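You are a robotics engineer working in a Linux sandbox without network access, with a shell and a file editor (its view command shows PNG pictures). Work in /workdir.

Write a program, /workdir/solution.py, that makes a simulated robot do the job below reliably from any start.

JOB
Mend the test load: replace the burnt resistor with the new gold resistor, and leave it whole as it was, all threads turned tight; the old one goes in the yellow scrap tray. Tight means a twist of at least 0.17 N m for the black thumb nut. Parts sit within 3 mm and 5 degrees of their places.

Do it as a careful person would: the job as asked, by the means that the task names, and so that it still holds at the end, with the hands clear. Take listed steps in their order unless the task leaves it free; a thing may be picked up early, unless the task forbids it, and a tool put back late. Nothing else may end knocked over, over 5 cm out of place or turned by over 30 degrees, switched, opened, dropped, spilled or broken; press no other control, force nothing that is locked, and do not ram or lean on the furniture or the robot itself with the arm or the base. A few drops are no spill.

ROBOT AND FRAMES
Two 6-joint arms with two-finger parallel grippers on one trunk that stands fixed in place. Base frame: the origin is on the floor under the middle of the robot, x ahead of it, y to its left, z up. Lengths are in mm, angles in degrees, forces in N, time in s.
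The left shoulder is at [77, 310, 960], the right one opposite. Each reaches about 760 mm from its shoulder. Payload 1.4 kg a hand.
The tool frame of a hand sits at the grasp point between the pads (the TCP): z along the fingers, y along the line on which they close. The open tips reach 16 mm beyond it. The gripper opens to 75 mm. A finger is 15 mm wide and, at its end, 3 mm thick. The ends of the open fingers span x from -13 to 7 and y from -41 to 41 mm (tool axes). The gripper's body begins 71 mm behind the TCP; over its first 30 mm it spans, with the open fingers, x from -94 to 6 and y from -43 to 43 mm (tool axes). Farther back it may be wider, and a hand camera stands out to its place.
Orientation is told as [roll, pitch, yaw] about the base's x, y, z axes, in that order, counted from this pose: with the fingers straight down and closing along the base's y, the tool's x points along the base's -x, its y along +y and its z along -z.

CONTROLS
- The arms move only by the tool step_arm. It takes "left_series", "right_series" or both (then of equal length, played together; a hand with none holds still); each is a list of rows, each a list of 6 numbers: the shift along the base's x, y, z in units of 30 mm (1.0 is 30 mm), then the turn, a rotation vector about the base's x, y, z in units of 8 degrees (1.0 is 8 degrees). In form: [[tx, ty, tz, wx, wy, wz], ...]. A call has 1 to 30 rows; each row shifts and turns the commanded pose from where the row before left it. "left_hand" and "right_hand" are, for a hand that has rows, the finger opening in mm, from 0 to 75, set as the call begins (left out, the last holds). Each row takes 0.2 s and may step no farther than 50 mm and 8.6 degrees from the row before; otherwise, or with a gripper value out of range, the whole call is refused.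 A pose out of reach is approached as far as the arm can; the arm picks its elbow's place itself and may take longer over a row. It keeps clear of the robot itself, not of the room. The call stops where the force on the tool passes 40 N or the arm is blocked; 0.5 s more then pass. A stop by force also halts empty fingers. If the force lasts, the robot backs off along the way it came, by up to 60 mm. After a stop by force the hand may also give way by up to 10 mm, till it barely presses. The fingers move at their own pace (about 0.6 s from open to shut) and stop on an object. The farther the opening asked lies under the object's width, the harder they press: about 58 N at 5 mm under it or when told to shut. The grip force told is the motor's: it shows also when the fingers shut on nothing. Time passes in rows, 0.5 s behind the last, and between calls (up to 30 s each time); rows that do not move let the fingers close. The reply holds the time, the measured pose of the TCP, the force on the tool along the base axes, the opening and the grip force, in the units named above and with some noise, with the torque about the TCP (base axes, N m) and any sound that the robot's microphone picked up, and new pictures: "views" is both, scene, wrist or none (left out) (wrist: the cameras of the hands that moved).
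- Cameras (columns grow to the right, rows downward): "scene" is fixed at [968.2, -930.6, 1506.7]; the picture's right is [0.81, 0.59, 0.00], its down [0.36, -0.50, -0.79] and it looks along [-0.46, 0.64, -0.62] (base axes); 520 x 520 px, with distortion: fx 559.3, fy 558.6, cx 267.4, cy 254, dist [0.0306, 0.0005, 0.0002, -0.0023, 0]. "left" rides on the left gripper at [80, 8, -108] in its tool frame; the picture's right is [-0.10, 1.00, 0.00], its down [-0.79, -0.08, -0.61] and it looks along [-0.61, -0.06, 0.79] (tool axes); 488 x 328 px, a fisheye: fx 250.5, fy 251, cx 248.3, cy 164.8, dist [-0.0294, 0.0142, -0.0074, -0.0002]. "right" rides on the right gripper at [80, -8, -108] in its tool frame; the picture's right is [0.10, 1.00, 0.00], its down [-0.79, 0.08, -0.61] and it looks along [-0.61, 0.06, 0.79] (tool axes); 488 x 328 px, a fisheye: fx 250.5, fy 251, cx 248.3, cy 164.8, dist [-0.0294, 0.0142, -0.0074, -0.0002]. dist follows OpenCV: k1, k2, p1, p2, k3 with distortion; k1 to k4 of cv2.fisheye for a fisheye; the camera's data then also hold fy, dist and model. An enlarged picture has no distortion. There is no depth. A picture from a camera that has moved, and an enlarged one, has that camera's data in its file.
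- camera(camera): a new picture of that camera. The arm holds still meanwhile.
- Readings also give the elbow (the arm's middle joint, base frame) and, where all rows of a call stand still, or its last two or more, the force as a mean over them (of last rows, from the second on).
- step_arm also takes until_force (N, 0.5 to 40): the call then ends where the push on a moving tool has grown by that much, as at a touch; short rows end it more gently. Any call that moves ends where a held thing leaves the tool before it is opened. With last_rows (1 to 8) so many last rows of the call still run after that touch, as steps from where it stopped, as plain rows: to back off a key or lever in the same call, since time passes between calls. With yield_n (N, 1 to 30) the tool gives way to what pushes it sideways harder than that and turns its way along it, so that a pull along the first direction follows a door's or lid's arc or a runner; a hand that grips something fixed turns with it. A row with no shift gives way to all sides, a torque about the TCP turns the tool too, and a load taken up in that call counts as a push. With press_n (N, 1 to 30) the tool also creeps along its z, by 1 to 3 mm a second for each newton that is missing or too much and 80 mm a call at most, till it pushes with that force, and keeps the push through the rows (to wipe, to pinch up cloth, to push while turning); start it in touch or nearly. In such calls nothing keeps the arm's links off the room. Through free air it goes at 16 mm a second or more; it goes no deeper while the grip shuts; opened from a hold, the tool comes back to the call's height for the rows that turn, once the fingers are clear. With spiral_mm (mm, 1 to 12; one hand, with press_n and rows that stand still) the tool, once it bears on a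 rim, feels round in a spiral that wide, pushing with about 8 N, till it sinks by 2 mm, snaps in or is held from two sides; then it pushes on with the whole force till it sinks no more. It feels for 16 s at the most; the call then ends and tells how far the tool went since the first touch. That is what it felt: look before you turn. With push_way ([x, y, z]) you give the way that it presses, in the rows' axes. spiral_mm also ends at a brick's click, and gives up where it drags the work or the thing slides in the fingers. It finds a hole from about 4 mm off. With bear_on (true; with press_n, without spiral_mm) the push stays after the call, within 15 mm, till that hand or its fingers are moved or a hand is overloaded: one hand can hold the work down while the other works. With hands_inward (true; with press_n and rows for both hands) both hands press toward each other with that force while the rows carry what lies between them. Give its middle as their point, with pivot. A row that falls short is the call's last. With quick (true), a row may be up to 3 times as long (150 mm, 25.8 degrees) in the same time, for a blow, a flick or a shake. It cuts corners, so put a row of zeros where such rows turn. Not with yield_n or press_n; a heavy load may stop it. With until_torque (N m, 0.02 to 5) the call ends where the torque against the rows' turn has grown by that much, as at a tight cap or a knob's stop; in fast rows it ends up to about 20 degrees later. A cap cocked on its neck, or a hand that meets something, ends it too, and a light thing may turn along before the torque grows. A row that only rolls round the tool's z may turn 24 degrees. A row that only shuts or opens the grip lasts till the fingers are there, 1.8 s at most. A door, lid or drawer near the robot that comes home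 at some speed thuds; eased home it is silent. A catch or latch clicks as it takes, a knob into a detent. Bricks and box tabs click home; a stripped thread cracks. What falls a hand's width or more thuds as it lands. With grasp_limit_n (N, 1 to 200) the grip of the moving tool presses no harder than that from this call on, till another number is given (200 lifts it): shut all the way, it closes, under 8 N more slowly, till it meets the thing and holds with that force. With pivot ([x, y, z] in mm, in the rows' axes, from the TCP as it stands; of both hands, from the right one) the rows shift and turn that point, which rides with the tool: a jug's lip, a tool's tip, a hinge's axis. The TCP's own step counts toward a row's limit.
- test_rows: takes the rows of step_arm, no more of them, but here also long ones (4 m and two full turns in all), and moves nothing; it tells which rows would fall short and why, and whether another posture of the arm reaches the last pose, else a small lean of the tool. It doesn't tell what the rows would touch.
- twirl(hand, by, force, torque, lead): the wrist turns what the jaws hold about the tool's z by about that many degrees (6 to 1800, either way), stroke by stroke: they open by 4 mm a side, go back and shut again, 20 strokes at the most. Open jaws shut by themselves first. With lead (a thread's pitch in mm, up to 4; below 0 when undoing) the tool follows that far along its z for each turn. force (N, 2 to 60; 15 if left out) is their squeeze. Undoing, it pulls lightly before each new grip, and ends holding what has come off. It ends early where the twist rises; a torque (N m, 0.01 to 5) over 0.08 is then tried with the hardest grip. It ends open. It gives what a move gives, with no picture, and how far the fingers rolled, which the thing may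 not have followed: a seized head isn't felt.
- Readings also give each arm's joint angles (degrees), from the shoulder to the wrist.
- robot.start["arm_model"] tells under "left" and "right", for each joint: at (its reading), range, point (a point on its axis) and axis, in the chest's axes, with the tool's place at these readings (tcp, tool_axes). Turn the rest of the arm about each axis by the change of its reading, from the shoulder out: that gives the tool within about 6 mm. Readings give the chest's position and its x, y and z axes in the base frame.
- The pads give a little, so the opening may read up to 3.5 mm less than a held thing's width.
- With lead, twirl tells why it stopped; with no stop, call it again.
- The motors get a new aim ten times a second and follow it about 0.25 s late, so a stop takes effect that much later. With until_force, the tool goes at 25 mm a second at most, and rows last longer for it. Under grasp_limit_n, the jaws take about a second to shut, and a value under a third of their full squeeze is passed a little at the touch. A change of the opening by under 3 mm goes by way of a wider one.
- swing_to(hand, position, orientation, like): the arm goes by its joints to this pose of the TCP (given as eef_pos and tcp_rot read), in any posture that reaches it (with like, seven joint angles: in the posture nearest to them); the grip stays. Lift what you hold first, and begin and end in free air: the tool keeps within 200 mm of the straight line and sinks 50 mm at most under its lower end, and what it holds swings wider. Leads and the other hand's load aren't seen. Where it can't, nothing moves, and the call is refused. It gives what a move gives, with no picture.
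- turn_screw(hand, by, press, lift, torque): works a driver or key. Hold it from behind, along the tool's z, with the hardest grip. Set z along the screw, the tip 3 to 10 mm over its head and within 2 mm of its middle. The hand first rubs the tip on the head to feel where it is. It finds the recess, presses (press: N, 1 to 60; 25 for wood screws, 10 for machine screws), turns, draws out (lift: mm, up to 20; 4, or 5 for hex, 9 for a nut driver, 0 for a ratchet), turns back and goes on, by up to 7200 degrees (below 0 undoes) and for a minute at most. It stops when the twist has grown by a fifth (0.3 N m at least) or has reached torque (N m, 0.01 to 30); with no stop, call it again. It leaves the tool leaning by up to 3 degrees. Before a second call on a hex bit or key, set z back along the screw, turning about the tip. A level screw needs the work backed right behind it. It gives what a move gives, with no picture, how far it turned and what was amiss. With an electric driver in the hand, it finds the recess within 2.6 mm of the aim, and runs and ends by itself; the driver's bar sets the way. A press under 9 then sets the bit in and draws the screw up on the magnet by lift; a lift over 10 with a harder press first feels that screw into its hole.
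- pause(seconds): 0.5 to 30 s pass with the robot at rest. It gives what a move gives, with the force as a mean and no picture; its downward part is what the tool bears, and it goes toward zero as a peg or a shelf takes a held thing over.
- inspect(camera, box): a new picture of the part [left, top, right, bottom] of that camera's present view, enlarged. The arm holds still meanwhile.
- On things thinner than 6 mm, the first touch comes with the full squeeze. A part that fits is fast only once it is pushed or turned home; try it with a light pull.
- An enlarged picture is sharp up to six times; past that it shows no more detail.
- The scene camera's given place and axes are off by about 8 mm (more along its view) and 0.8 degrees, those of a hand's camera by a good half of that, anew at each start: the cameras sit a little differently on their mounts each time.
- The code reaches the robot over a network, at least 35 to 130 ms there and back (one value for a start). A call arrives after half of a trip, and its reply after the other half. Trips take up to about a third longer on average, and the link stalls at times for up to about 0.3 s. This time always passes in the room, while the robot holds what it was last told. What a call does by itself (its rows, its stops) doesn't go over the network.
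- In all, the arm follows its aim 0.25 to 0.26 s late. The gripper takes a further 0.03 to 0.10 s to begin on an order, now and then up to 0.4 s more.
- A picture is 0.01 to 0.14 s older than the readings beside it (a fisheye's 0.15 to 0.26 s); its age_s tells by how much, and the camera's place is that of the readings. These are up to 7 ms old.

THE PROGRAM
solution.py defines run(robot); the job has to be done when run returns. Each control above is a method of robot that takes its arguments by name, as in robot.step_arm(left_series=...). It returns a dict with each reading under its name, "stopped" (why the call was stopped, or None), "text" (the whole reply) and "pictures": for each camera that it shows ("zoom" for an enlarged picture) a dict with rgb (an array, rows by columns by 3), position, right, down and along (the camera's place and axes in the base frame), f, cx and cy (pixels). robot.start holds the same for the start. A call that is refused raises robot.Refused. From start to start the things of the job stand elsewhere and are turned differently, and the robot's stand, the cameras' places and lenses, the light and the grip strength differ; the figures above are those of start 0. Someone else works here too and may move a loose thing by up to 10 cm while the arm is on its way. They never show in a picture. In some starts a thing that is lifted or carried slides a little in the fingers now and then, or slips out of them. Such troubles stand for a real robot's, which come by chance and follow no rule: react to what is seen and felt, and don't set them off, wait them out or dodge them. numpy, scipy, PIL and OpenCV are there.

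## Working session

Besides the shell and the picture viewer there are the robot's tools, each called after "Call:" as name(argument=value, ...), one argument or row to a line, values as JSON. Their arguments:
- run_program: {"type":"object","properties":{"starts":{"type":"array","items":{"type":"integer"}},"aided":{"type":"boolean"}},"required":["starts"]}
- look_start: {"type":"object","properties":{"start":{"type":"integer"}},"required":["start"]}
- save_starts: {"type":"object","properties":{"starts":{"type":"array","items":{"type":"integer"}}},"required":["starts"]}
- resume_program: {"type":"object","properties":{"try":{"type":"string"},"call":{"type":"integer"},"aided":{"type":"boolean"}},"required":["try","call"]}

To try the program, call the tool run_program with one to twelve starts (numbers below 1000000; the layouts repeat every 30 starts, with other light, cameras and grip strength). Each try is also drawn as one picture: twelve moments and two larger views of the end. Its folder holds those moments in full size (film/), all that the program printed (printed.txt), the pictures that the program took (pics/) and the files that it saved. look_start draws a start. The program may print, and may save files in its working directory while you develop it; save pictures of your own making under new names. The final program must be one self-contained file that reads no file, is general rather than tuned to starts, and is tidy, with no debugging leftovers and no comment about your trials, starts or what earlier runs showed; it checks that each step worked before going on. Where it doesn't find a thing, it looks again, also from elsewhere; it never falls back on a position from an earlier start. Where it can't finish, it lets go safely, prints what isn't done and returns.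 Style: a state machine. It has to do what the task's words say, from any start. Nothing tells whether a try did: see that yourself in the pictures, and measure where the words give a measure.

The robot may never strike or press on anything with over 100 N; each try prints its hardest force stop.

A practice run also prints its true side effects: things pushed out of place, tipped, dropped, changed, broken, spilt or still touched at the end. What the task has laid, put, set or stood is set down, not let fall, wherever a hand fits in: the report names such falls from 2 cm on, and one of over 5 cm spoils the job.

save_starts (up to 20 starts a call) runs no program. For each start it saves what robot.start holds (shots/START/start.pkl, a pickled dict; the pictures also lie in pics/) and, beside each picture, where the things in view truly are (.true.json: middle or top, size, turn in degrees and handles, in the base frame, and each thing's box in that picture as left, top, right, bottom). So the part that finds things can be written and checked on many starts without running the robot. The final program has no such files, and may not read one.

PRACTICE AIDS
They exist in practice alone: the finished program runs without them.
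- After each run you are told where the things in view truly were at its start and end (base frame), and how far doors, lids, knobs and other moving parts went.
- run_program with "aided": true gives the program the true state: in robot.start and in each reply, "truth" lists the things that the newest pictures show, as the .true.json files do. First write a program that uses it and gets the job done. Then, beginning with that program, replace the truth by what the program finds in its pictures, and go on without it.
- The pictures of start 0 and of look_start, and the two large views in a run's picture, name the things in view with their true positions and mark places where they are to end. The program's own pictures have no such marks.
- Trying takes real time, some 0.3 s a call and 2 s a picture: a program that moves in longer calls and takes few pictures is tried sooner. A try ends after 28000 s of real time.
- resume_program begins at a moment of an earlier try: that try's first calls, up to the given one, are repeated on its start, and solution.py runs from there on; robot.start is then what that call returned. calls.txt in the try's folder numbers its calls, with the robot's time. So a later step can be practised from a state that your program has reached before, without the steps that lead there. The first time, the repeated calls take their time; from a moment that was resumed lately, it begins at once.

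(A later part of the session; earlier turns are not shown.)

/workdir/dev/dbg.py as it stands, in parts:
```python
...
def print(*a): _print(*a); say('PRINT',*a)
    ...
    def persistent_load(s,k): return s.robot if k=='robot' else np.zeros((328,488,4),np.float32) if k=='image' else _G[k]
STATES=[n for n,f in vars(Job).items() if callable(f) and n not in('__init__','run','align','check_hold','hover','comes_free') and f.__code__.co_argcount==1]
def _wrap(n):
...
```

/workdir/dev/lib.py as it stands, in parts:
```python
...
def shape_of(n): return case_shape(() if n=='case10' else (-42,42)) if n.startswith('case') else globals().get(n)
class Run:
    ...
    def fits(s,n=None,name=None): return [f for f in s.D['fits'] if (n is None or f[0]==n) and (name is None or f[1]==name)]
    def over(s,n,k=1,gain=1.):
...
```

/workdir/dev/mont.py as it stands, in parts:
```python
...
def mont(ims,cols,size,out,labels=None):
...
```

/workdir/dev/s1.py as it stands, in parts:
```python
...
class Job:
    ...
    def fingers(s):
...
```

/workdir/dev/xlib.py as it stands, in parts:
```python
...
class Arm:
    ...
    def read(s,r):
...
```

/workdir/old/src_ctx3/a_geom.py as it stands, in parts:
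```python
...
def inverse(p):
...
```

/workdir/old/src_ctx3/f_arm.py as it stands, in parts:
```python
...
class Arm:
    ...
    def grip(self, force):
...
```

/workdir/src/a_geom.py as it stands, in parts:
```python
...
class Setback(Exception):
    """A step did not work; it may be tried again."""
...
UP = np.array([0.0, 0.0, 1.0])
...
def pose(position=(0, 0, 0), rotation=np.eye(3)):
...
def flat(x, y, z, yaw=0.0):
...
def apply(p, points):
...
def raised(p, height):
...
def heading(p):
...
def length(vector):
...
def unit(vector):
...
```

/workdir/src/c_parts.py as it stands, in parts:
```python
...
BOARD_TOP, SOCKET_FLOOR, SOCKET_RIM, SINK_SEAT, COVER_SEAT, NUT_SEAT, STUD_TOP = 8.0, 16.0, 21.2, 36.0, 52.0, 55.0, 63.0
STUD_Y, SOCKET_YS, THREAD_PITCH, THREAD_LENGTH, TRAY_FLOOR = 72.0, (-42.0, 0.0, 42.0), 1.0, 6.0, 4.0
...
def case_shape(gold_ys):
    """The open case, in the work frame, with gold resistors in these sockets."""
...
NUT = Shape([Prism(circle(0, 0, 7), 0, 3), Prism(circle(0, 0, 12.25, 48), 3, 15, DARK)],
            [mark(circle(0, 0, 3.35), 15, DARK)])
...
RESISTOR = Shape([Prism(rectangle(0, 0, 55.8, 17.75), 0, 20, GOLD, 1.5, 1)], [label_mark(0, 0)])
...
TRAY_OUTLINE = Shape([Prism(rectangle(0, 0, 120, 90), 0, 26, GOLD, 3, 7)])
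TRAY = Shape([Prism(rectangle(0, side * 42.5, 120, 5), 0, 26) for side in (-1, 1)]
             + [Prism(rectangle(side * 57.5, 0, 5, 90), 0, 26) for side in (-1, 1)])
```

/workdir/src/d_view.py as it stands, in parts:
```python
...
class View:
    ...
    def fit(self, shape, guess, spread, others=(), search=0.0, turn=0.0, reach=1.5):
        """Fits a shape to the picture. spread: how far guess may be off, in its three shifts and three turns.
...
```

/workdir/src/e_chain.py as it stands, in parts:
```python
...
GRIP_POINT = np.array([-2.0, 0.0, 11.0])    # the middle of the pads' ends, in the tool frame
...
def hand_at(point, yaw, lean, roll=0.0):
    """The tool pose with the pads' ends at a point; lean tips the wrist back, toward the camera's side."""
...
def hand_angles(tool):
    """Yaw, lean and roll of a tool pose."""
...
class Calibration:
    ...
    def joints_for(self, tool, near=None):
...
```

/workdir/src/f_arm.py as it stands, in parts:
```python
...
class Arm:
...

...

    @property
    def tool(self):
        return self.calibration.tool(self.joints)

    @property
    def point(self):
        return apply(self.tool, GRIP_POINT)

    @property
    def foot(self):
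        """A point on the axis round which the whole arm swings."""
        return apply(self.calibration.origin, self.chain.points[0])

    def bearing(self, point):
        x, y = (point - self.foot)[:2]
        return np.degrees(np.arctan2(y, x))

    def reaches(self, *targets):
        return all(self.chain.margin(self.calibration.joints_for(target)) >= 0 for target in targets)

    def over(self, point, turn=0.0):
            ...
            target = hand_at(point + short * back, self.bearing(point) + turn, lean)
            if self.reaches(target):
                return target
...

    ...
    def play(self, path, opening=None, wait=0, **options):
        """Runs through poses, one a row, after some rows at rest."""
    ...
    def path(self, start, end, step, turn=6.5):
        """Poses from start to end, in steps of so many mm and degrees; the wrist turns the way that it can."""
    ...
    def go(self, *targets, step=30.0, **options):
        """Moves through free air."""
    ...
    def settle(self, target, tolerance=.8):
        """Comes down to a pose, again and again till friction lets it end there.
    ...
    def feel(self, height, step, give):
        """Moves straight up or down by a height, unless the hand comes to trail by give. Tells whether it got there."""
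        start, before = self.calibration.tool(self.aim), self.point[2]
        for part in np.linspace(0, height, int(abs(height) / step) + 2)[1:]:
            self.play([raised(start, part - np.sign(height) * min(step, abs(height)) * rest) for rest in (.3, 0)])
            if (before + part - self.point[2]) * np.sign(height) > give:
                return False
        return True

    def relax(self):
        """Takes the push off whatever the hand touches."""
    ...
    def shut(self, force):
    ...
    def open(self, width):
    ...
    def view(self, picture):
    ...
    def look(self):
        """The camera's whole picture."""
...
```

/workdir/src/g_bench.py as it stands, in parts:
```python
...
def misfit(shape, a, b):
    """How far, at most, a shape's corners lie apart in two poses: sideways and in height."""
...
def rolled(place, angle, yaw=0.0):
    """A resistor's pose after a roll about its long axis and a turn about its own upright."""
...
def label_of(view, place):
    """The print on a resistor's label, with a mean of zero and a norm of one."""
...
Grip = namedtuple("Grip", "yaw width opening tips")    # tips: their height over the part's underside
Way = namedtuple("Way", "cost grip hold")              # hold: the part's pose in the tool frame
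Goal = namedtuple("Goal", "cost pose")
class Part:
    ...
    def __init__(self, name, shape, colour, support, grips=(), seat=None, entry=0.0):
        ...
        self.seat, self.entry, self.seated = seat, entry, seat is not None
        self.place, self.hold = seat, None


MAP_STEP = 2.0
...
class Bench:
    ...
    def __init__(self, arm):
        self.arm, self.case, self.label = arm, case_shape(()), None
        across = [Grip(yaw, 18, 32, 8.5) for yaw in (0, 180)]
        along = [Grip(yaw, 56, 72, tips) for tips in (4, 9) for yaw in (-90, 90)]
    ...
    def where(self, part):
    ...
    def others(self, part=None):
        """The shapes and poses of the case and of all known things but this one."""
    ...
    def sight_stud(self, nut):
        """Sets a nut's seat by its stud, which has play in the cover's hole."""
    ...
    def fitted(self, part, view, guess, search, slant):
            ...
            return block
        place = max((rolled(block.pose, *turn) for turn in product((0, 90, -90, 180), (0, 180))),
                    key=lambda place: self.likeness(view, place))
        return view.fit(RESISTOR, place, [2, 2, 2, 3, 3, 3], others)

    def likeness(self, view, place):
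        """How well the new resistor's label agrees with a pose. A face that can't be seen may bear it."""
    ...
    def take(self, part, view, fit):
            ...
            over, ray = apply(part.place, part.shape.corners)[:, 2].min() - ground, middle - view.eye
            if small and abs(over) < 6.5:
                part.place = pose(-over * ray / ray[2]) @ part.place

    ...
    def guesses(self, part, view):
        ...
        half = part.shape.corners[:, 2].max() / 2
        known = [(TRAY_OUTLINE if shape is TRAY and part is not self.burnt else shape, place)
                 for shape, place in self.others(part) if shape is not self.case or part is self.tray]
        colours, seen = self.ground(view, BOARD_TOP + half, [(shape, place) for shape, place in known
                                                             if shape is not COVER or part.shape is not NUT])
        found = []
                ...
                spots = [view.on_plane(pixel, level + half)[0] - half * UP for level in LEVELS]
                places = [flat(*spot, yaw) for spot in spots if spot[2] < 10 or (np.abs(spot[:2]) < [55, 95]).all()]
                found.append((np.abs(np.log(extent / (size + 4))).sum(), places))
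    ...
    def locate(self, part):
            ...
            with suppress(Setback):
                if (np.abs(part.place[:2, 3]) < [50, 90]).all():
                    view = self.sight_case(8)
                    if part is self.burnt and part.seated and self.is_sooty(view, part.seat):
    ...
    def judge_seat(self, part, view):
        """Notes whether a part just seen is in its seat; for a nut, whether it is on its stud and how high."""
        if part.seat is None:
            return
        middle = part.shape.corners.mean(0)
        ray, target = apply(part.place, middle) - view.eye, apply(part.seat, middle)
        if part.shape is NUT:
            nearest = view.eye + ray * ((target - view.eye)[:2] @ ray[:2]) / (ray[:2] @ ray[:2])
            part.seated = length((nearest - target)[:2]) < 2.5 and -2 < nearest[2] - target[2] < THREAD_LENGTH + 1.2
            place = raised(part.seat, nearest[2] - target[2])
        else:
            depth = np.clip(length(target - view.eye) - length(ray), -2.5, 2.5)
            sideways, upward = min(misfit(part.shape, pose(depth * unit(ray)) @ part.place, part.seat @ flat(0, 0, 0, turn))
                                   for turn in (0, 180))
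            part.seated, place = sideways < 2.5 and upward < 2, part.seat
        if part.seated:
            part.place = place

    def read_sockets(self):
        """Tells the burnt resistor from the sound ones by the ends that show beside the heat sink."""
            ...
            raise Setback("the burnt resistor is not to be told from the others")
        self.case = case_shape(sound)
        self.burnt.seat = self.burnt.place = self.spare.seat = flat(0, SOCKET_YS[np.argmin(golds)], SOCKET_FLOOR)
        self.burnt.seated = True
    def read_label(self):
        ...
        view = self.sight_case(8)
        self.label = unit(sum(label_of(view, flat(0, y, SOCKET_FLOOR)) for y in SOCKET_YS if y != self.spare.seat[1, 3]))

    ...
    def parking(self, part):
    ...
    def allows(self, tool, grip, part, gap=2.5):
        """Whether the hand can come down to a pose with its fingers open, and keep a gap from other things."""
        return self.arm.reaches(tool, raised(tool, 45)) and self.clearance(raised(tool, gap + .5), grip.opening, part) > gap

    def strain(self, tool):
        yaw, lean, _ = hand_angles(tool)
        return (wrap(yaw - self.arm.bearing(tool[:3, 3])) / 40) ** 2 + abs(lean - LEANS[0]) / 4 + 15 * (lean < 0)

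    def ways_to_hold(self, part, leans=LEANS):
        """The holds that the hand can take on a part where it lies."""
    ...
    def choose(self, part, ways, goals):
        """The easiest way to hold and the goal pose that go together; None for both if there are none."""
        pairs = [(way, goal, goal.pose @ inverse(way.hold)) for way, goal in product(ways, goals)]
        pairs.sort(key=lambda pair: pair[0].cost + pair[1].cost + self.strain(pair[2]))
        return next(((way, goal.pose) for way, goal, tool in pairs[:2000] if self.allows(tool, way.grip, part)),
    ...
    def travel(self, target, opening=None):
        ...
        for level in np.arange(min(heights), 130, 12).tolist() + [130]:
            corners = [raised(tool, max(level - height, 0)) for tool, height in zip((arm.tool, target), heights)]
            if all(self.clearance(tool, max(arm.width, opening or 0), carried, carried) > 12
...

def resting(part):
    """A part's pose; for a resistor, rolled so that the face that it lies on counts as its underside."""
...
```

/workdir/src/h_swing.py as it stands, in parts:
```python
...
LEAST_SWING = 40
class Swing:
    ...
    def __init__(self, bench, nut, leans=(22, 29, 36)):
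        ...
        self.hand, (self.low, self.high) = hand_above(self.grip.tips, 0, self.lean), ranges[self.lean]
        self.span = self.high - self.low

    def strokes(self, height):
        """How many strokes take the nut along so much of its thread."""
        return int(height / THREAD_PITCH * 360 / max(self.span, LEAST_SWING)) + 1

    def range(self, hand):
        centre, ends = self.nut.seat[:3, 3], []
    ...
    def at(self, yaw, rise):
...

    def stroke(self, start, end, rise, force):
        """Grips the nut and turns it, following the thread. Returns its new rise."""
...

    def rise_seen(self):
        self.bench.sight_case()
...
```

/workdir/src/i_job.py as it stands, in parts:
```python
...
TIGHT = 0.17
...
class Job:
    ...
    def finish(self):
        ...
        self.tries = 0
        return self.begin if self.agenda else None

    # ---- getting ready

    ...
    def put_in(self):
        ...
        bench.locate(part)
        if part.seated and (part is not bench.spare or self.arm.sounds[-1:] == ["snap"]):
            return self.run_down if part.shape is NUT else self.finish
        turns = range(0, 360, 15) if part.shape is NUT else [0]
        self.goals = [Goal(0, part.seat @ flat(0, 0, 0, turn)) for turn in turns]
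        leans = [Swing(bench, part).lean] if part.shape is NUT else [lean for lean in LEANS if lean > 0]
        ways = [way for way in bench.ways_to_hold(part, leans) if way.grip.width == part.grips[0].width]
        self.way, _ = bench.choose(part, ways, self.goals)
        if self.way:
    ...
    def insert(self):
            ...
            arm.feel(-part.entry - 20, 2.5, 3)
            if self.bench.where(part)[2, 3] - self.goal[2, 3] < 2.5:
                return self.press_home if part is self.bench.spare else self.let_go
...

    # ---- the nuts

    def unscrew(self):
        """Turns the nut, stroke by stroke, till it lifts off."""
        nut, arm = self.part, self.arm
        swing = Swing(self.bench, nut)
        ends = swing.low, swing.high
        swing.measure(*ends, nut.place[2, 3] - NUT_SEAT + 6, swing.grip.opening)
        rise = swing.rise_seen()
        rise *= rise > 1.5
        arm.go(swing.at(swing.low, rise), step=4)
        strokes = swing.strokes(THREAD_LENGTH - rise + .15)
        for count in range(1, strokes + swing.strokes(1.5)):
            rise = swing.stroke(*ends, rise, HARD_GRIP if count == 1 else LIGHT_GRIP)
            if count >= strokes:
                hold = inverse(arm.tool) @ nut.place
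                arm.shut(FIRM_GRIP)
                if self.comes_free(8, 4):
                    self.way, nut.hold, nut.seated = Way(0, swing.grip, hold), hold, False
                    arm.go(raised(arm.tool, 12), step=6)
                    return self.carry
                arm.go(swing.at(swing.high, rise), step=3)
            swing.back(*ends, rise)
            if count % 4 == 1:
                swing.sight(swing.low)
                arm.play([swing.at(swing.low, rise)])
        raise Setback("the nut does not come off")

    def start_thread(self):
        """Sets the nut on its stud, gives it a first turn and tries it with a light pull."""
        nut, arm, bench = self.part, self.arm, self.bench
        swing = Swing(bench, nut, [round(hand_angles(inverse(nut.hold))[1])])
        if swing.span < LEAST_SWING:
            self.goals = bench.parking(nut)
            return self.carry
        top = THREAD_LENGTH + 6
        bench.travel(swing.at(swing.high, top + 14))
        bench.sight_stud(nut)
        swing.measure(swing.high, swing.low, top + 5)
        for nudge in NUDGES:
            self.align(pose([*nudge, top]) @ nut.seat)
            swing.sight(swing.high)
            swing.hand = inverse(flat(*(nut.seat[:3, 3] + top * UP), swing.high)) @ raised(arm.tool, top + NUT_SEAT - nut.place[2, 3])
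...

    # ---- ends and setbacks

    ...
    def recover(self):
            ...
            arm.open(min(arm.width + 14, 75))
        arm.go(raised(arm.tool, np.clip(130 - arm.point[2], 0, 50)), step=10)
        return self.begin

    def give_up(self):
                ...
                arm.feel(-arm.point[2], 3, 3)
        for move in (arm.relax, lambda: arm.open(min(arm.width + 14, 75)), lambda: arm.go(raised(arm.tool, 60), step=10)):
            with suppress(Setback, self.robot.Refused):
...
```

```bash
cd /workdir; cp -r src old/src_ctx8
python - <<'E'
import re
def sub(f,a,b):
    s=open(f).read(); assert s.count(a)==1,(f,a,s.count(a)); open(f,'w').write(s.replace(a,b))
f='src/f_arm.py'
sub(f,'''    def reaches(self, *targets):
        return all(self.chain.margin(self.calibration.joints_for(target)) >= 0 for target in targets)
''','''    @property
    def snapped(self):
        """Whether the last thing heard of the sockets was a snap."""
        return self.sounds[-1:] == ["snap"]

    def margin(self, target):
        return self.chain.margin(self.calibration.joints_for(target))

    def reaches(self, *targets):
        return all(self.margin(target) >= 0 for target in targets)

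    def above(self, tool, height):
        """A pose that is higher by so much, and leans more if the arm would not reach it else."""
        if height < 1:
            return tool
        point, (yaw, lean, roll) = apply(tool, GRIP_POINT) + height * UP, hand_angles(tool)
        return max((hand_at(point, yaw, lean + more, roll) for more in range(0, 31, 6)),
                   key=lambda target: min(self.margin(target), 0))
''')
sub(f,'''        """Moves straight up or down by a height, unless the hand comes to trail by give. Tells whether it got there."""
        start, before = self.calibration.tool(self.aim), self.point[2]
''','''        """Moves straight up or down and tells whether it got there. It stops where it trails by give, or at a snap."""
        start, before, heard = self.calibration.tool(self.aim), self.point[2], len(self.sounds)
''')
sub(f,'''            if (before + part - self.point[2]) * np.sign(height) > give:
''','''            if (before + part - self.point[2]) * np.sign(height) > give or (height < 0 and "snap" in self.sounds[heard:]):
''')
f='src/g_bench.py'
sub(f,"across = [Grip(yaw, 18, 32, 8.5) for yaw in (0, 180)]","across = [Grip(yaw, 18, 32, 10.5) for yaw in (0, 180)]")
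sub(f,"self.arm, self.case, self.label = arm, case_shape(()), None","self.arm, self.case, self.sound, self.label = arm, case_shape(()), [], None")
sub(f,'''        self.place, self.hold = seat, None
''','''        self.place, self.hold = seat, None
        self.rise = 0.0    # of a nut: how far up its thread the strokes have taken it; None while it is off
''')
sub(f,'''        place = max((rolled(block.pose, *turn) for turn in product((0, 90, -90, 180), (0, 180))),
                    key=lambda place: self.likeness(view, place))
        return view.fit(RESISTOR, place, [2, 2, 2, 3, 3, 3], others)
''','''        _, place = max(((more, rolled(block.pose, roll + more, yaw))
                        for roll, more, yaw in product((0, 90, -90, 180), range(-24, 25, 8), (0, 180))),
                       key=lambda choice: self.likeness(view, choice[1]) - abs(choice[0]) / 400)
        return view.fit(RESISTOR, place, [2, 2, 2, 3, 3, 3], others)
''')
sub(f,'''            if small and abs(over) < 6.5:
''','''            if small and abs(over) < 6.5 and not is_in_case(middle):
''')
sub(f,'''        known = [(TRAY_OUTLINE if shape is TRAY and part is not self.burnt else shape, place)
                 for shape, place in self.others(part) if shape is not self.case or part is self.tray]
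''','''        known = [(TRAY_OUTLINE if shape is TRAY and part is not self.burnt else shape, place)
                 for shape, place in self.others(part) if shape is not self.case or part is self.tray]
        known += [(RESISTOR, place) for place in self.sound]
''')
sub(f,"for spot in spots if spot[2] < 10 or (np.abs(spot[:2]) < [55, 95]).all()]","for spot in spots if spot[2] < 10 or is_in_case(spot)]")
sub(f,"                if (np.abs(part.place[:2, 3]) < [50, 90]).all():\n","                if is_in_case(part.place[:3, 3]):\n")
sub(f,'''        if part.seat is None:
            return
        middle = part.shape.corners.mean(0)
        ray, target = apply(part.place, middle) - view.eye, apply(part.seat, middle)
        if part.shape is NUT:
            nearest = view.eye + ray * ((target - view.eye)[:2] @ ray[:2]) / (ray[:2] @ ray[:2])
            part.seated = length((nearest - target)[:2]) < 2.5 and -2 < nearest[2] - target[2] < THREAD_LENGTH + 1.2
            place = raised(part.seat, nearest[2] - target[2])
        else:
            depth = np.clip(length(target - view.eye) - length(ray), -2.5, 2.5)
            sideways, upward = min(misfit(part.shape, pose(depth * unit(ray)) @ part.place, part.seat @ flat(0, 0, 0, turn))
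                                   for turn in (0, 180))
            part.seated, place = sideways < 2.5 and upward < 2, part.seat
        if part.seated:
            part.place = place
''','''        if part.shape is NUT:
            offset = (part.place - part.seat)[:3, 3]
            part.seated = length(offset[:2]) < 4.5 and -3 < offset[2] < THREAD_LENGTH + 4
        elif part.seat is not None:
            middle = part.shape.corners.mean(0)
            ray, target = apply(part.place, middle) - view.eye, apply(part.seat, middle)
            depth = np.clip(length(target - view.eye) - length(ray), -2.5, 2.5)
            sideways, upward = min(misfit(part.shape, pose(depth * unit(ray)) @ part.place, part.seat @ flat(0, 0, 0, turn))
                                   for turn in (0, 180))
            part.seated = sideways < 2.5 and upward < 2
            part.place = part.seat if part.seated else part.place
''')
sub(f,'''"""Notes whether a part just seen is in its seat; for a nut, whether it is on its stud and how high."""''','''"""Notes whether a part just seen is in its seat; for a nut, whether it is on its stud."""''')
sub(f,'''        self.case = case_shape(sound)
''','''        self.case, self.sound = case_shape(sound), [flat(0, y, SOCKET_FLOOR) for y in sound]
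''')
sub(f,"unit(sum(label_of(view, flat(0, y, SOCKET_FLOOR)) for y in SOCKET_YS if y != self.spare.seat[1, 3]))","unit(sum(label_of(view, place) for place in self.sound))")
sub(f,'''        pairs = [(way, goal, goal.pose @ inverse(way.hold)) for way, goal in product(ways, goals)]
''','''        slack = 0 if part.hold is None else 5
        pairs = [(way, goal, raised(goal.pose, slack) @ inverse(way.hold)) for way, goal in product(ways, goals)]
''')
sub(f,"corners = [raised(tool, max(level - height, 0)) for tool, height in zip((arm.tool, target), heights)]","corners = [arm.above(tool, level - height) for tool, height in zip((arm.tool, target), heights)]")
sub(f,'''def resting(part):''','''def is_in_case(point):
    return (np.abs(point[:2]) < [50, 92]).all()


def resting(part):''')
E
```

```text
(no output)
```

```bash
cd /workdir; for s in 0 1 3 4 7 9 10 13 22 24 25 29; do echo -n "$s: "; grep -A5 "STATE take_out | take off the .* thumb nut tries 0.25" runs/014_start$s/log.txt | grep "fit NUT" | sed 's/.*fit NUT//; s/\] \[.*sup/]/' | tr '\n' ' '; grep -A2 "STATE let_go | fit the .* thumb" -A9 runs/014_start$s/log.txt | grep "fit NUT" | sed 's/.*fit NUT//; s/\] \[.*d \[/] d[/;s/sup.*//' | tr '\n' ' '; echo; done; grep -h "fit STUD" runs/014_start*/log.txt | sed 's/  */ /g' | cut -c1-120
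```

```text
0:  [-0.34 72.6  55.66] 0.73 70  [  0.48 -72.54  54.44] 0.62 65 
1:  [-3.19 75.58 59.96] 0.68 61  [ -1.53 -69.54  57.48] 0.77 70 
3:  [-0.59 72.46 55.91] 0.8 73  [  0.38 -72.41  54.55] 0.77 70  [-0.64 73.12 61.9 ] d[-1.06  2.75  1.75]   [ -0.84 -71.57  61.05] d[1.04 3.13 0.03]  
4:  [-0.55 72.14 55.62] 0.72 65  [  0.34 -72.24  54.6 ] 0.82 76 
7:  [-0.2  72.6  55.73] 0.79 74  [  0.5  -72.43  54.44] 0.81 75 
9:  [-0.36 72.59 55.9 ] 0.75 69  [  0.25 -71.92  54.99] 0.78 71 
10:  [-0.39 72.27 55.65] 0.8 73  [ -2.98 -69.35  58.84] 0.81 74 
13:  [-0.12 72.15 55.25] 0.85 78  [  0.03 -72.31  54.77] 0.85 76 
22:  [-0.76 72.22 55.87] 0.83 74  [ -0.15 -72.05  56.43] 0.73 68  [-1.06 73.04 60.75] d[-0.98  1.16  0.39]   [ -0.88 -70.83  61.13] d[ 0.31  2.65 -0.51]  
24:  [-0.22 72.68 56.07] 0.63 64  [ -0.43 -71.59  55.73] 0.68 64 
25:  [-0.02 72.26 55.13] 0.67 70  [  0.4  -72.24  54.65] 0.71 72  [ 0.73 73.1  59.37] d[ 0.6   0.53 -2.04]  
29:  [-0.14 72.43 55.24] 0.75 71  [ -0.39 -71.63  55.42] 0.67 61  [-1.61 72.45 60.96] d[-0.47  0.76  0.29]   [ -1.3  -70.77  61.6 ] d[-0.62  3.18  0.49]  
[581 822.9] fit STUD [-0.79 72.53 55. ] [ 0. -0. -0.] d [-0.79 0.53 -0. ] sup 0.74 33
[692 1030.2] fit STUD [ -0.66 -71.62 55. ] [0. 0. 0.] d [-0.66 0.38 -0. ] sup 0.59 30
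[910 1204.5] fit STUD [-0.74 71.35 55. ] [0. 0. 0.] d [-0.74 -0.65 -0. ] sup 0.43 20
[519 755.6] fit STUD [-0.91 72.33 55. ] [0. 0. 0.] d [-0.91 0.33 -0. ] sup 0.75 33
[632 965.3] fit STUD [ -0.71 -71.69 55. ] [0. 0. 0.] d [-0.71 0.31 -0. ] sup 0.55 26
[484 719.9] fit STUD [ 0.22 71.73 55. ] [ 0. -0. -0.] d [ 0.22 -0.27 -0. ] sup 0.83 34
[617 967.2] fit STUD [ -1.26 -72.22 55. ] [-0. -0. 0.] d [-1.26 -0.22 -0. ] sup 0.93 36
```

```bash
cd /workdir; grep -m3 "fit NUT" runs/014_start1/log.txt | cut -c1-150; grep "fit NUT" runs/014_start10/log.txt | cut -c1-150 | head; python - <<'E'
import sys; sys.path.insert(0,'/workdir/dev')
from lib import *
ims=[];ns=[]
for d,k in(('014_start1',0),('014_start1',1),('014_start10',5),('014_start10',0)):
    R=Run(d); n=R.fits(name='NUT')[k][0]; ims.append(R.over(n,1,gain=2)); ns.append(n)
mont(ims,2,(600,600),'tmp/a.jpg',ns)
E
```

```text
[23 30.1]   fit NUT [-3.19 75.58 59.96] [ 0.03 -0.29 -1.  ] d [-3.19  3.58  4.96] sup 0.68 61
[36 55.2]   fit NUT [ 1.5  73.8  56.55] [ 0.38 -0.27 -0.98] d [1.5  1.8  2.44] sup 0.72 64
[80 166.5]   fit NUT [ 0.28 71.88 86.19] [-0.02 -0.38  0.33] d [-1.14  0.05  3.49] sup 0.93 56
[21 26.0]   fit NUT [-0.39 72.27 55.65] [-0.29  0.25 -3.01] d [-0.39  0.27  0.65] sup 0.8 73
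[34 50.5]   fit NUT [ 1.67 76.11 57.99] [ 1.05 -0.8  -1.43] d [1.67 4.11 2.93] sup 0.83 73
[74 159.3]   fit NUT [-1.26 72.31 83.21] [-0.41 -0.07  0.06] d [-2.75 -0.08  0.2 ] sup 0.93 56
[76 164.0]   fit NUT [ -0.65 131.09  37.87] [ -0.41   0.12 -89.82] d [ 0.32 -0.14  0.04] sup 0.93 56
[89 178.7]   fit NUT [ -3.5  132.24  11.03] [ -0.44   1.95 -89.67] d [-2.8   1.05  3.56] sup 0.74 69
[92 181.6]   fit NUT [ -2.98 -69.35  58.84] [ 0.95  0.78 -2.03] d [-2.98  2.65  3.84] sup 0.81 74
[105 207.4]   fit NUT [  3.4  -69.32  57.8 ] [ 0.48 -0.46  0.17] d [3.4  2.68 3.86] sup 0.89 78
[145 316.4]   fit NUT [  1.11 -73.74  80.77] [-0.3  -0.03  0.08] d [-0.38 -1.51  0.66] sup 0.93 56
[147 320.8]   fit NUT [ 48.33 131.64  38.26] [ -0.05   0.18 -60.12] d [ 0.09 -0.17 -0.19] sup 0.92 55
[160 335.1]   fit NUT [ 50.06 130.9   11.46] [ -0.15  -0.06 -65.93] d [1.69 0.46 1.32] sup 0.74 66
```

View /workdir/tmp/a.jpg

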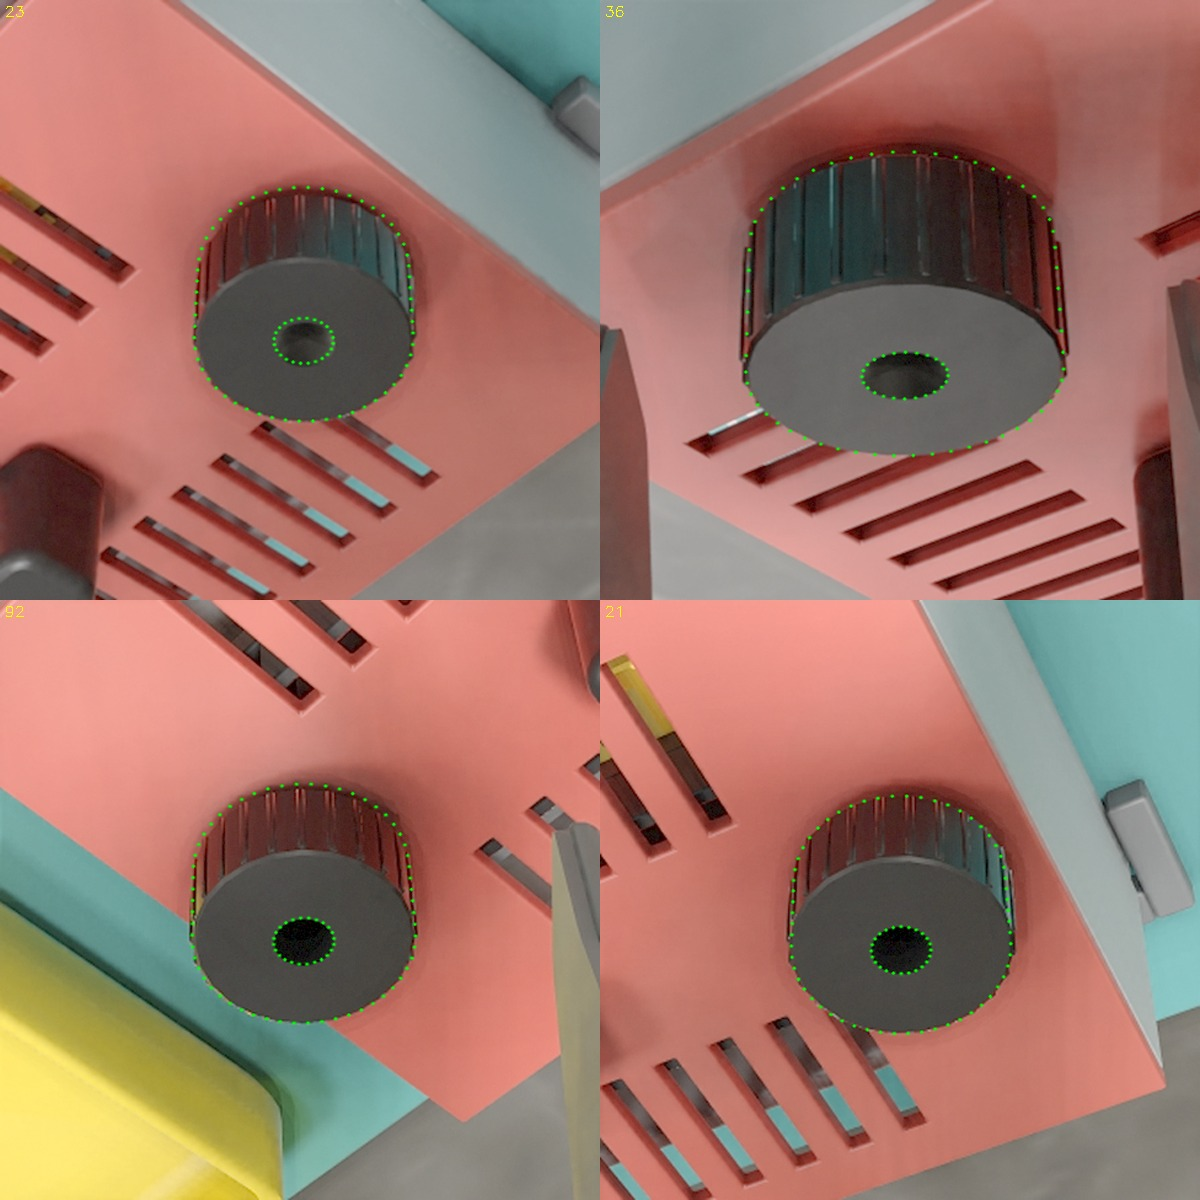

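```bash
cd /workdir; python - <<'E'
import re
def sub(f,a,b):
    s=open(f).read(); assert s.count(a)==1,(f,a,s.count(a)); open(f,'w').write(s.replace(a,b))
f='src/g_bench.py'
s=open(f).read()
a=s.index('        if part.shape is NUT:\n            offset'); b=s.index('    def read_sockets')
s=s[:a]+'''        if part.seat is None:
            return
        middle = part.shape.corners.mean(0)
        ray, target = apply(part.place, middle) - view.eye, apply(part.seat, middle)
        if part.shape is NUT:
            offset = view.eye + ray * ((target - view.eye)[:2] @ ray[:2]) / (ray[:2] @ ray[:2]) - target
            part.seated = length(offset[:2]) < 3.5 and -3.5 < offset[2] < THREAD_LENGTH + 4.5
            place = raised(part.seat, offset[2])
        else:
            depth = np.clip(length(target - view.eye) - length(ray), -2.5, 2.5)
            sideways, upward = min(misfit(part.shape, pose(depth * unit(ray)) @ part.place, part.seat @ flat(0, 0, 0, turn))
                                   for turn in (0, 180))
            part.seated, place = sideways < 2.5 and upward < 2, part.seat
        if part.seated:
            part.place = place

'''+s[b:]
open(f,'w').write(s)
sub(f,"whether it is on its stud.","whether it is on its stud and how high.")
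sub(f,'''        slack = 0 if part.hold is None else 5
        pairs = [(way, goal, raised(goal.pose, slack) @ inverse(way.hold)) for way, goal in product(ways, goals)]
''','''        pairs = [(way, goal, goal.pose @ inverse(way.hold)) for way, goal in product(ways, goals)]
''')
sub(f,'''        """Whether the hand can come down to a pose with its fingers open, and keep a gap from other things."""
        return self.arm.reaches(tool, raised(tool, 45)) and self.clearance(raised(tool, gap + .5), grip.opening, part) > gap
''','''        """Whether the hand can come down to a pose with its fingers open, and keep a gap from other things.

        A hold that has been taken is never quite the one planned, and so has some slack.
        """
        slack = 0 if part.hold is None else 4
        return (all(self.arm.margin(raised(tool, height)) > -slack for height in (0, 45))
                and self.clearance(raised(tool, gap + .5 + slack), grip.opening, part) > gap)
''')
sub(f,"    # of a nut: how far up its thread the strokes have taken it; None while it is off","    # of a nut: how far up its thread the strokes have taken it")
f='src/f_arm.py'
sub(f,'''    def reaches(self, *targets):
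        return all(self.margin(target) >= 0 for target in targets)

''','')
sub(f,"if self.reaches(target):","if self.margin(target) >= 0:")

f='src/h_swing.py'
sub(f,'''        self.span = self.high - self.low

    def strokes(self, height):
        """How many strokes take the nut along so much of its thread."""
        return int(height / THREAD_PITCH * 360 / max(self.span, LEAST_SWING)) + 1
''','''        self.span = self.high - self.low
        self.advance = max(self.span, LEAST_SWING) / 360 * THREAD_PITCH

    def strokes(self, height):
        """How many whole strokes go into so much of the thread."""
        return int(height / self.advance)
''')
s=open(f).read()
a=s.index('    def stroke(self, start'); b=s.index('    def rise_seen')
s=s[:a]+'''    def stroke(self, start, end, force):
        """Grips the nut and turns it, following the thread."""
        nut, before = self.nut, self.nut.rise
        nut.rise = float(np.clip(before + np.sign(end - start) * self.advance, 0, THREAD_LENGTH))
        nut.place = raised(nut.seat, nut.rise)
        self.arm.play(self.arc(start, end, (before, nut.rise), 22), 0, wait=5, quick=True, grasp_limit_n=force)
        if abs(self.arm.width - self.grip.width) > 4:
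            raise Setback("the fingers lost the nut")

    def back(self, start, end, look):
        """Lets go of the nut and swings back to the start; there it may take a fresh look."""
        self.arm.play(self.arc(end, start, [self.nut.rise] * 2, 22), self.grip.opening - 4, wait=2, quick=True)
        if look:
            self.sight(start)
            self.arm.play([self.at(start, self.nut.rise)])

'''+s[b:]
open(f,'w').write(s)

f='src/i_job.py'
s=open(f).read()
a=s.index('    def unscrew(self)'); b=s.index('    # ---- ends and setbacks')
s=s[:a]+'''    def unscrew(self):
        """Turns the nut, stroke by stroke, till it lifts off."""
        nut, swing = self.part, Swing(self.bench, self.part)
        ends = swing.low, swing.high
        swing.measure(*ends, nut.rise + 6, swing.grip.opening)
        if nut.rise:
            nut.rise = swing.rise_seen()
        self.arm.go(swing.at(swing.low, nut.rise), step=4)
        needed = swing.strokes(THREAD_LENGTH - nut.rise + .15)
        for count in range(needed + swing.strokes(2)):
            swing.stroke(*ends, LIGHT_GRIP if count else HARD_GRIP)
            if count >= needed and self.takes_off(swing):
                return self.carry
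            swing.back(*ends, count % 4 == 0)
        raise Setback("the nut does not come off")

    def takes_off(self, swing):
        """Tries the nut with a light pull, and keeps it if it leaves the stud."""
        nut, arm = self.part, self.arm
        start, hold = arm.tool, inverse(arm.tool) @ self.bench.where(nut)
        arm.shut(FIRM_GRIP)
        if not self.comes_free(8, 4):
            arm.go(start, step=3)
            return False
        self.way, nut.hold, nut.seated, nut.rise = Way(0, swing.grip, hold), hold, False, THREAD_LENGTH
        arm.go(raised(arm.tool, 6), step=6)
        return True

    def start_thread(self):
        """Sets the nut on its stud, gives it a first turn and tries whether it holds."""
        nut, arm, bench = self.part, self.arm, self.bench
        swing = Swing(bench, nut, [round(hand_angles(inverse(nut.hold))[1])])
        if swing.span < LEAST_SWING:
            self.goals = bench.parking(nut)
            return self.carry
        top = THREAD_LENGTH + 6
        bench.travel(swing.at(swing.high, top + 14))
        bench.sight_stud(nut)
        swing.measure(swing.high, swing.low, top + 5)
        for nudge in NUDGES:
            self.align(pose([*nudge, top]) @ nut.seat)
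            swing.sight(swing.high)
            swing.hand = inverse(flat(*(nut.seat[:3, 3] + top * UP), swing.high)) @ raised(arm.tool, top + NUT_SEAT - nut.place[2, 3])
            arm.feel(-top, 1.5, 2)
            nut.rise = THREAD_LENGTH - swing.advance
            arm.play(swing.arc(swing.high, swing.low, (THREAD_LENGTH - 2, nut.rise - 2), 8))
            arm.relax()
            if not self.takes_off(swing):
                return self.let_go
            arm.go(swing.at(swing.low, top + 5), swing.at(swing.high, top + 5))
        raise Setback("the thread does not take")

    def run_down(self):
        """Turns the nut down in long strokes, to just short of its seat."""
        nut, arm = self.part, self.arm
        self.swing = swing = Swing(self.bench, nut)
        ends = swing.high, swing.low
        swing.measure(*ends, nut.place[2, 3] - NUT_SEAT + 6, swing.grip.opening)
        arm.go(swing.at(swing.high, nut.rise), step=4)
        for count in range(swing.strokes(nut.rise - .1)):
            swing.stroke(*ends, LIGHT_GRIP)
            swing.back(*ends, count % 4 == 0)
        rise = swing.rise_seen()
        if rise < 3.5:
            return self.tighten
        nut.rise = rise - 2
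        arm.go(swing.at(swing.high, rise), step=4)
        if self.takes_off(swing):
            return self.carry
        raise Setback("the nut does not go down")

    def tighten(self):
        """Turns the nut on in small steps till the twist, less the joints' friction, is twice well over what is asked."""
        arm, swing = self.arm, self.swing
        self.part.rise, friction, tight = 0.0, [], 0
        for _ in range(swing.strokes(3.5)):
            yaw, twist = swing.high - 6, 0.0
            arm.play([swing.at(swing.high, 0), swing.at(yaw, 0)])
            friction.append(max(swing.twist(), .05))
            arm.shut(HARD_GRIP)
            while yaw > swing.low:
                yaw -= 5 if twist > TIGHT / 2 or yaw > swing.high - 12 else 12
                arm.play([swing.at(yaw, 0)])
                twist = swing.twist() - np.mean(friction)
                tight = tight + 1 if twist > 1.6 * TIGHT else 0
                if tight == 2:
                    arm.relax()
                    arm.open(swing.grip.opening)
                    arm.go(raised(arm.tool, 40), step=10)
                    return self.finish
            swing.back(swing.high, yaw, True)
        raise Setback("the nut does not get tight")

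'''+s[b:]
open(f,'w').write(s)
sub(f,'''        if part.seated and (part is not bench.spare or self.arm.sounds[-1:] == ["snap"]):
            return self.run_down if part.shape is NUT else self.finish
        turns = range(0, 360, 15) if part.shape is NUT else [0]
        self.goals = [Goal(0, part.seat @ flat(0, 0, 0, turn)) for turn in turns]
''','''        turns = range(0, 360, 15) if part.shape is NUT else [0]
        self.goals = [Goal(0, part.seat @ flat(0, 0, 0, turn)) for turn in turns]
        if part.seated and (part is not bench.spare or self.arm.snapped):
            return self.run_down if part.shape is NUT else self.finish
''')
sub(f,'''                return self.begin
        return self.grasp
''','''                return self.begin
        return self.press_home if part is bench.spare and part.seated else self.grasp
''')
s=open(f).read()
a=s.index("            if self.bench.where(part)[2, 3] - self.goal[2, 3] < 2.5:"); b=s.index('    # ---- the nuts')
s=s[:a]+'''            if self.bench.where(part)[2, 3] - self.goal[2, 3] < 2.8:
                part.seated = part is self.bench.spare
                return self.let_go
            arm.relax()
            arm.feel(above[2, 3] - arm.tool[2, 3], 4, 7)
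        raise Setback(f"the {part.name} does not go in")

    def let_go(self):
        """Opens the fingers. A resistor in its socket is let go under the push, as easing that may pull it out."""
        part, arm = self.part, self.arm
        if not part.seated:
            arm.relax()
        part.place, part.hold = part.seat if part.seated else self.bench.where(part), None
        arm.open(self.way.grip.opening)
        arm.go(raised(arm.tool, 30), step=10)
        return self.begin

    def press_home(self):
        """Presses on the resistor with shut fingers till its socket snaps; if it doesn't, the resistor is set in anew."""
        arm, above = self.arm, raised(self.part.place @ inverse(self.way.hold), self.hover)
        arm.shut(FIRM_GRIP)
        arm.settle(above)
        arm.feel(-22, 2, 9)
        arm.go(above, step=4)
        if arm.snapped:
            return self.begin
        arm.open(self.way.grip.opening)
        return self.grasp

'''+s[b:]
open(f,'w').write(s)
sub(f,"        arm.go(raised(arm.tool, np.clip(130 - arm.point[2], 0, 50)), step=10)\n","        arm.go(arm.above(arm.tool, min(130 - arm.point[2], 50)), step=10)\n")
sub(f,"lambda: arm.go(raised(arm.tool, 60), step=10)):","lambda: arm.go(arm.above(arm.tool, 60), step=10)):")
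E
grep -n "reaches" src/*.py dev/*.py | head; sed -i "s/'hover','comes_free')/'hover','comes_free','takes_off')/" dev/dbg.py
```

```text
src/g_bench.py:332:        """Where the burnt resistor can be laid in the tray: flat, or tipped so that the arm reaches farther."""
dev/an8.py:31:def fit_t(cam,E,t,reaches):
dev/an8.py:32:    for reach in reaches:
dev/vlib.py:80:def fit(cam,model,R,t,reaches):
dev/vlib.py:81:    for reach in reaches:
```

```bash
cd /workdir; python - <<'E'
def sub(f,a,b):
    s=open(f).read(); assert s.count(a)==1,(f,a,s.count(a)); open(f,'w').write(s.replace(a,b))
f='src/i_job.py'
sub(f,"                yaw -= 5 if twist > TIGHT / 2 or yaw > swing.high - 12 else 12\n","                yaw = max(yaw - (5 if twist > TIGHT / 2 or yaw > swing.high - 12 else 12), swing.low)\n")
sub(f,"swing.back(swing.high, yaw, True)","swing.back(swing.high, swing.low, True)")
sub(f,"swing.measure(*ends, nut.place[2, 3] - NUT_SEAT + 6, swing.grip.opening)","swing.measure(*ends, nut.rise + 6, swing.grip.opening)")
E
cat > dev/an36.py <<'E'
# seated spare: fit from the seat in the first view after let_go
import sys,re; sys.path.insert(0,'/workdir/dev')
from lib import *
for s in (0,3,7,10,13,22,25,29):
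    R=Run('014_start%d'%s); L=open(R.d+'/log.txt').read()
    for m in re.finditer(r'\[(\d+) [\d.]+\] STATE put_in \| fit the new',L):
        n=int(m.group(1))+3
        fs=R.fits(n)
        if not fs or abs(fs[0][2][:2,3]).max()>8: continue
        v=R.view(n); v.camera=fs[0][6]; others=[(shape_of(k),p) for k,p in fs[0][8]]
        tz=[t['centre'] for t in v.truth if t['name']=='gold resistor']
        seat=flat(0,0,16); out=[]
        for search,spread in((8,[8,8,2.35,.7,.7,8]),(0,[1,1,1,.7,.7,1]),(3,[3,3,2.35,.7,.7,3])):
            f=v.fit(RESISTOR,seat,spread,others,search,search); out.append('%s %.0f sup %.2f %d'%(f.pose[:3,3].round(1),heading(f.pose),f.support,f.count))
        print(s,n,sorted(t[2] for t in tz),' | '.join(out))
E
python dev/an36.py
```

```text
0 390 [826.0, 826.0, 826.0] [ 1.  -0.7 15.1] 1 sup 0.72 92 | [ 0.6 -0.3 15.6] 0 sup 0.73 93 | [ 1.  -0.7 15.1] 1 sup 0.72 92
0 398 [826.0, 826.0, 826.0] [ 1.3 -0.9 14.8] 1 sup 0.79 81 | [ 0.7 -0.4 15.5] 0 sup 0.79 81 | [ 1.2 -0.9 14.9] 1 sup 0.79 81
0 405 [826.0, 826.0, 826.0] [ 1.4 -1.  14.7] 1 sup 0.79 82 | [ 0.8 -0.4 15.4] 0 sup 0.79 82 | [ 1.3 -0.9 14.7] 1 sup 0.79 82
0 412 [826.0, 826.0, 826.0] [ 1.3 -0.9 14.7] 1 sup 0.79 83 | [ 0.8 -0.4 15.4] 0 sup 0.79 83 | [ 1.3 -0.8 14.8] 1 sup 0.79 83
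0 419 [826.0, 826.0, 826.0] [ 1.7 -1.6 15.3] 1 sup 0.79 80 | [ 1.1 -1.  16. ] 0 sup 0.80 81 | [ 1.7 -1.5 15.4] 1 sup 0.79 80
0 426 [826.0, 826.0, 826.0] [ 1.2 -0.9 14.9] 1 sup 0.79 82 | [ 0.7 -0.4 15.5] 0 sup 0.79 82 | [ 1.1 -0.8 14.9] 1 sup 0.79 82
3 364 [826.0, 826.0, 826.0] [ 0.9 -0.5 15.3] -0 sup 0.75 97 | [ 0.2  0.  16.1] 0 sup 0.71 94 | [ 0.8 -0.4 15.4] -0 sup 0.75 97
7 531 [826.0, 826.0, 827.0] [ 1.2 -1.  16.2] -0 sup 0.76 97 | [ 1.  -0.8 16.5] -0 sup 0.76 97 | [ 1.2 -0.9 16.3] -0 sup 0.76 97
7 604 [826.0, 826.0, 826.0] [ 0.6 -0.3 15. ] -0 sup 0.75 95 | [ 0.1  0.2 15.7] 0 sup 0.92 99 | [ 0.6 -0.3 15. ] -0 sup 0.75 95
7 642 [826.0, 826.0, 826.0] [ 0.9 -0.6 15.3] -0 sup 0.74 93 | [ 0.6 -0.3 15.7] -0 sup 0.74 94 | [ 0.9 -0.5 15.4] -0 sup 0.74 93
10 326 [826.0, 826.0, 826.0] [ 1.  -0.5 15.2] 1 sup 0.72 92 | [ 0.6 -0.1 15.8] 1 sup 0.73 93 | [ 0.9 -0.4 15.3] 1 sup 0.72 92
10 342 [826.0, 826.0, 826.0] [ 0.6 -0.2 15.2] 1 sup 0.78 68 | [ 0.4 -0.  15.5] 1 sup 0.78 68 | [ 0.6 -0.2 15.3] 1 sup 0.78 68
10 349 [826.0, 826.0, 826.0] [ 1.1 -0.7 15.2] 1 sup 0.76 67 | [ 0.7 -0.4 15.7] 0 sup 0.76 68 | [ 1.  -0.6 15.3] 1 sup 0.76 67
10 370 [826.0, 826.0, 826.0] [ 1.1 -0.8 15. ] 1 sup 0.73 62 | [ 0.7 -0.4 15.5] 0 sup 0.73 63 | [ 1.  -0.7 15. ] 1 sup 0.73 62
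13 355 [826.0, 826.0, 826.0] [ 0.5 -0.2 14.8] -0 sup 0.76 98 | [-0.2  0.3 15.6] 0 sup 0.70 94 | [ 0.5 -0.2 14.8] -0 sup 0.76 98
22 368 [826.0, 826.0, 826.0] [ 0.4 -0.1 15.9] 1 sup 0.94 111 | [ 0.3 -0.1 16. ] 1 sup 0.91 109 | [ 0.4 -0.1 15.9] 1 sup 0.91 109
25 406 [826.0, 826.0, 826.0] [ 0.6 -0.2 15.8] 0 sup 0.82 104 | [ 0.4 -0.1 16. ] 0 sup 0.80 104 | [ 0.5 -0.2 15.8] 0 sup 0.80 104
25 423 [826.0, 826.0, 826.0] [ 1.5 -1.  15.7] 0 sup 0.76 108 | [ 1.1 -0.8 16.1] 0 sup 0.76 108 | [ 1.4 -1.  15.8] 0 sup 0.76 108
29 356 [826.0, 826.0, 826.0] [ 0.1  0.3 16.1] -0 sup 0.70 93 | [ 0.2  0.2 16.1] -0 sup 0.70 93 | [ 0.7 -0.  15.5] -1 sup 0.75 98
29 401 [826.0, 826.0, 826.0] [ 0.2  0.1 16.2] 1 sup 0.70 93 | [ 0.2  0.1 16.2] 1 sup 0.73 94 | [ 0.2  0.1 16.2] 1 sup 0.70 93
```

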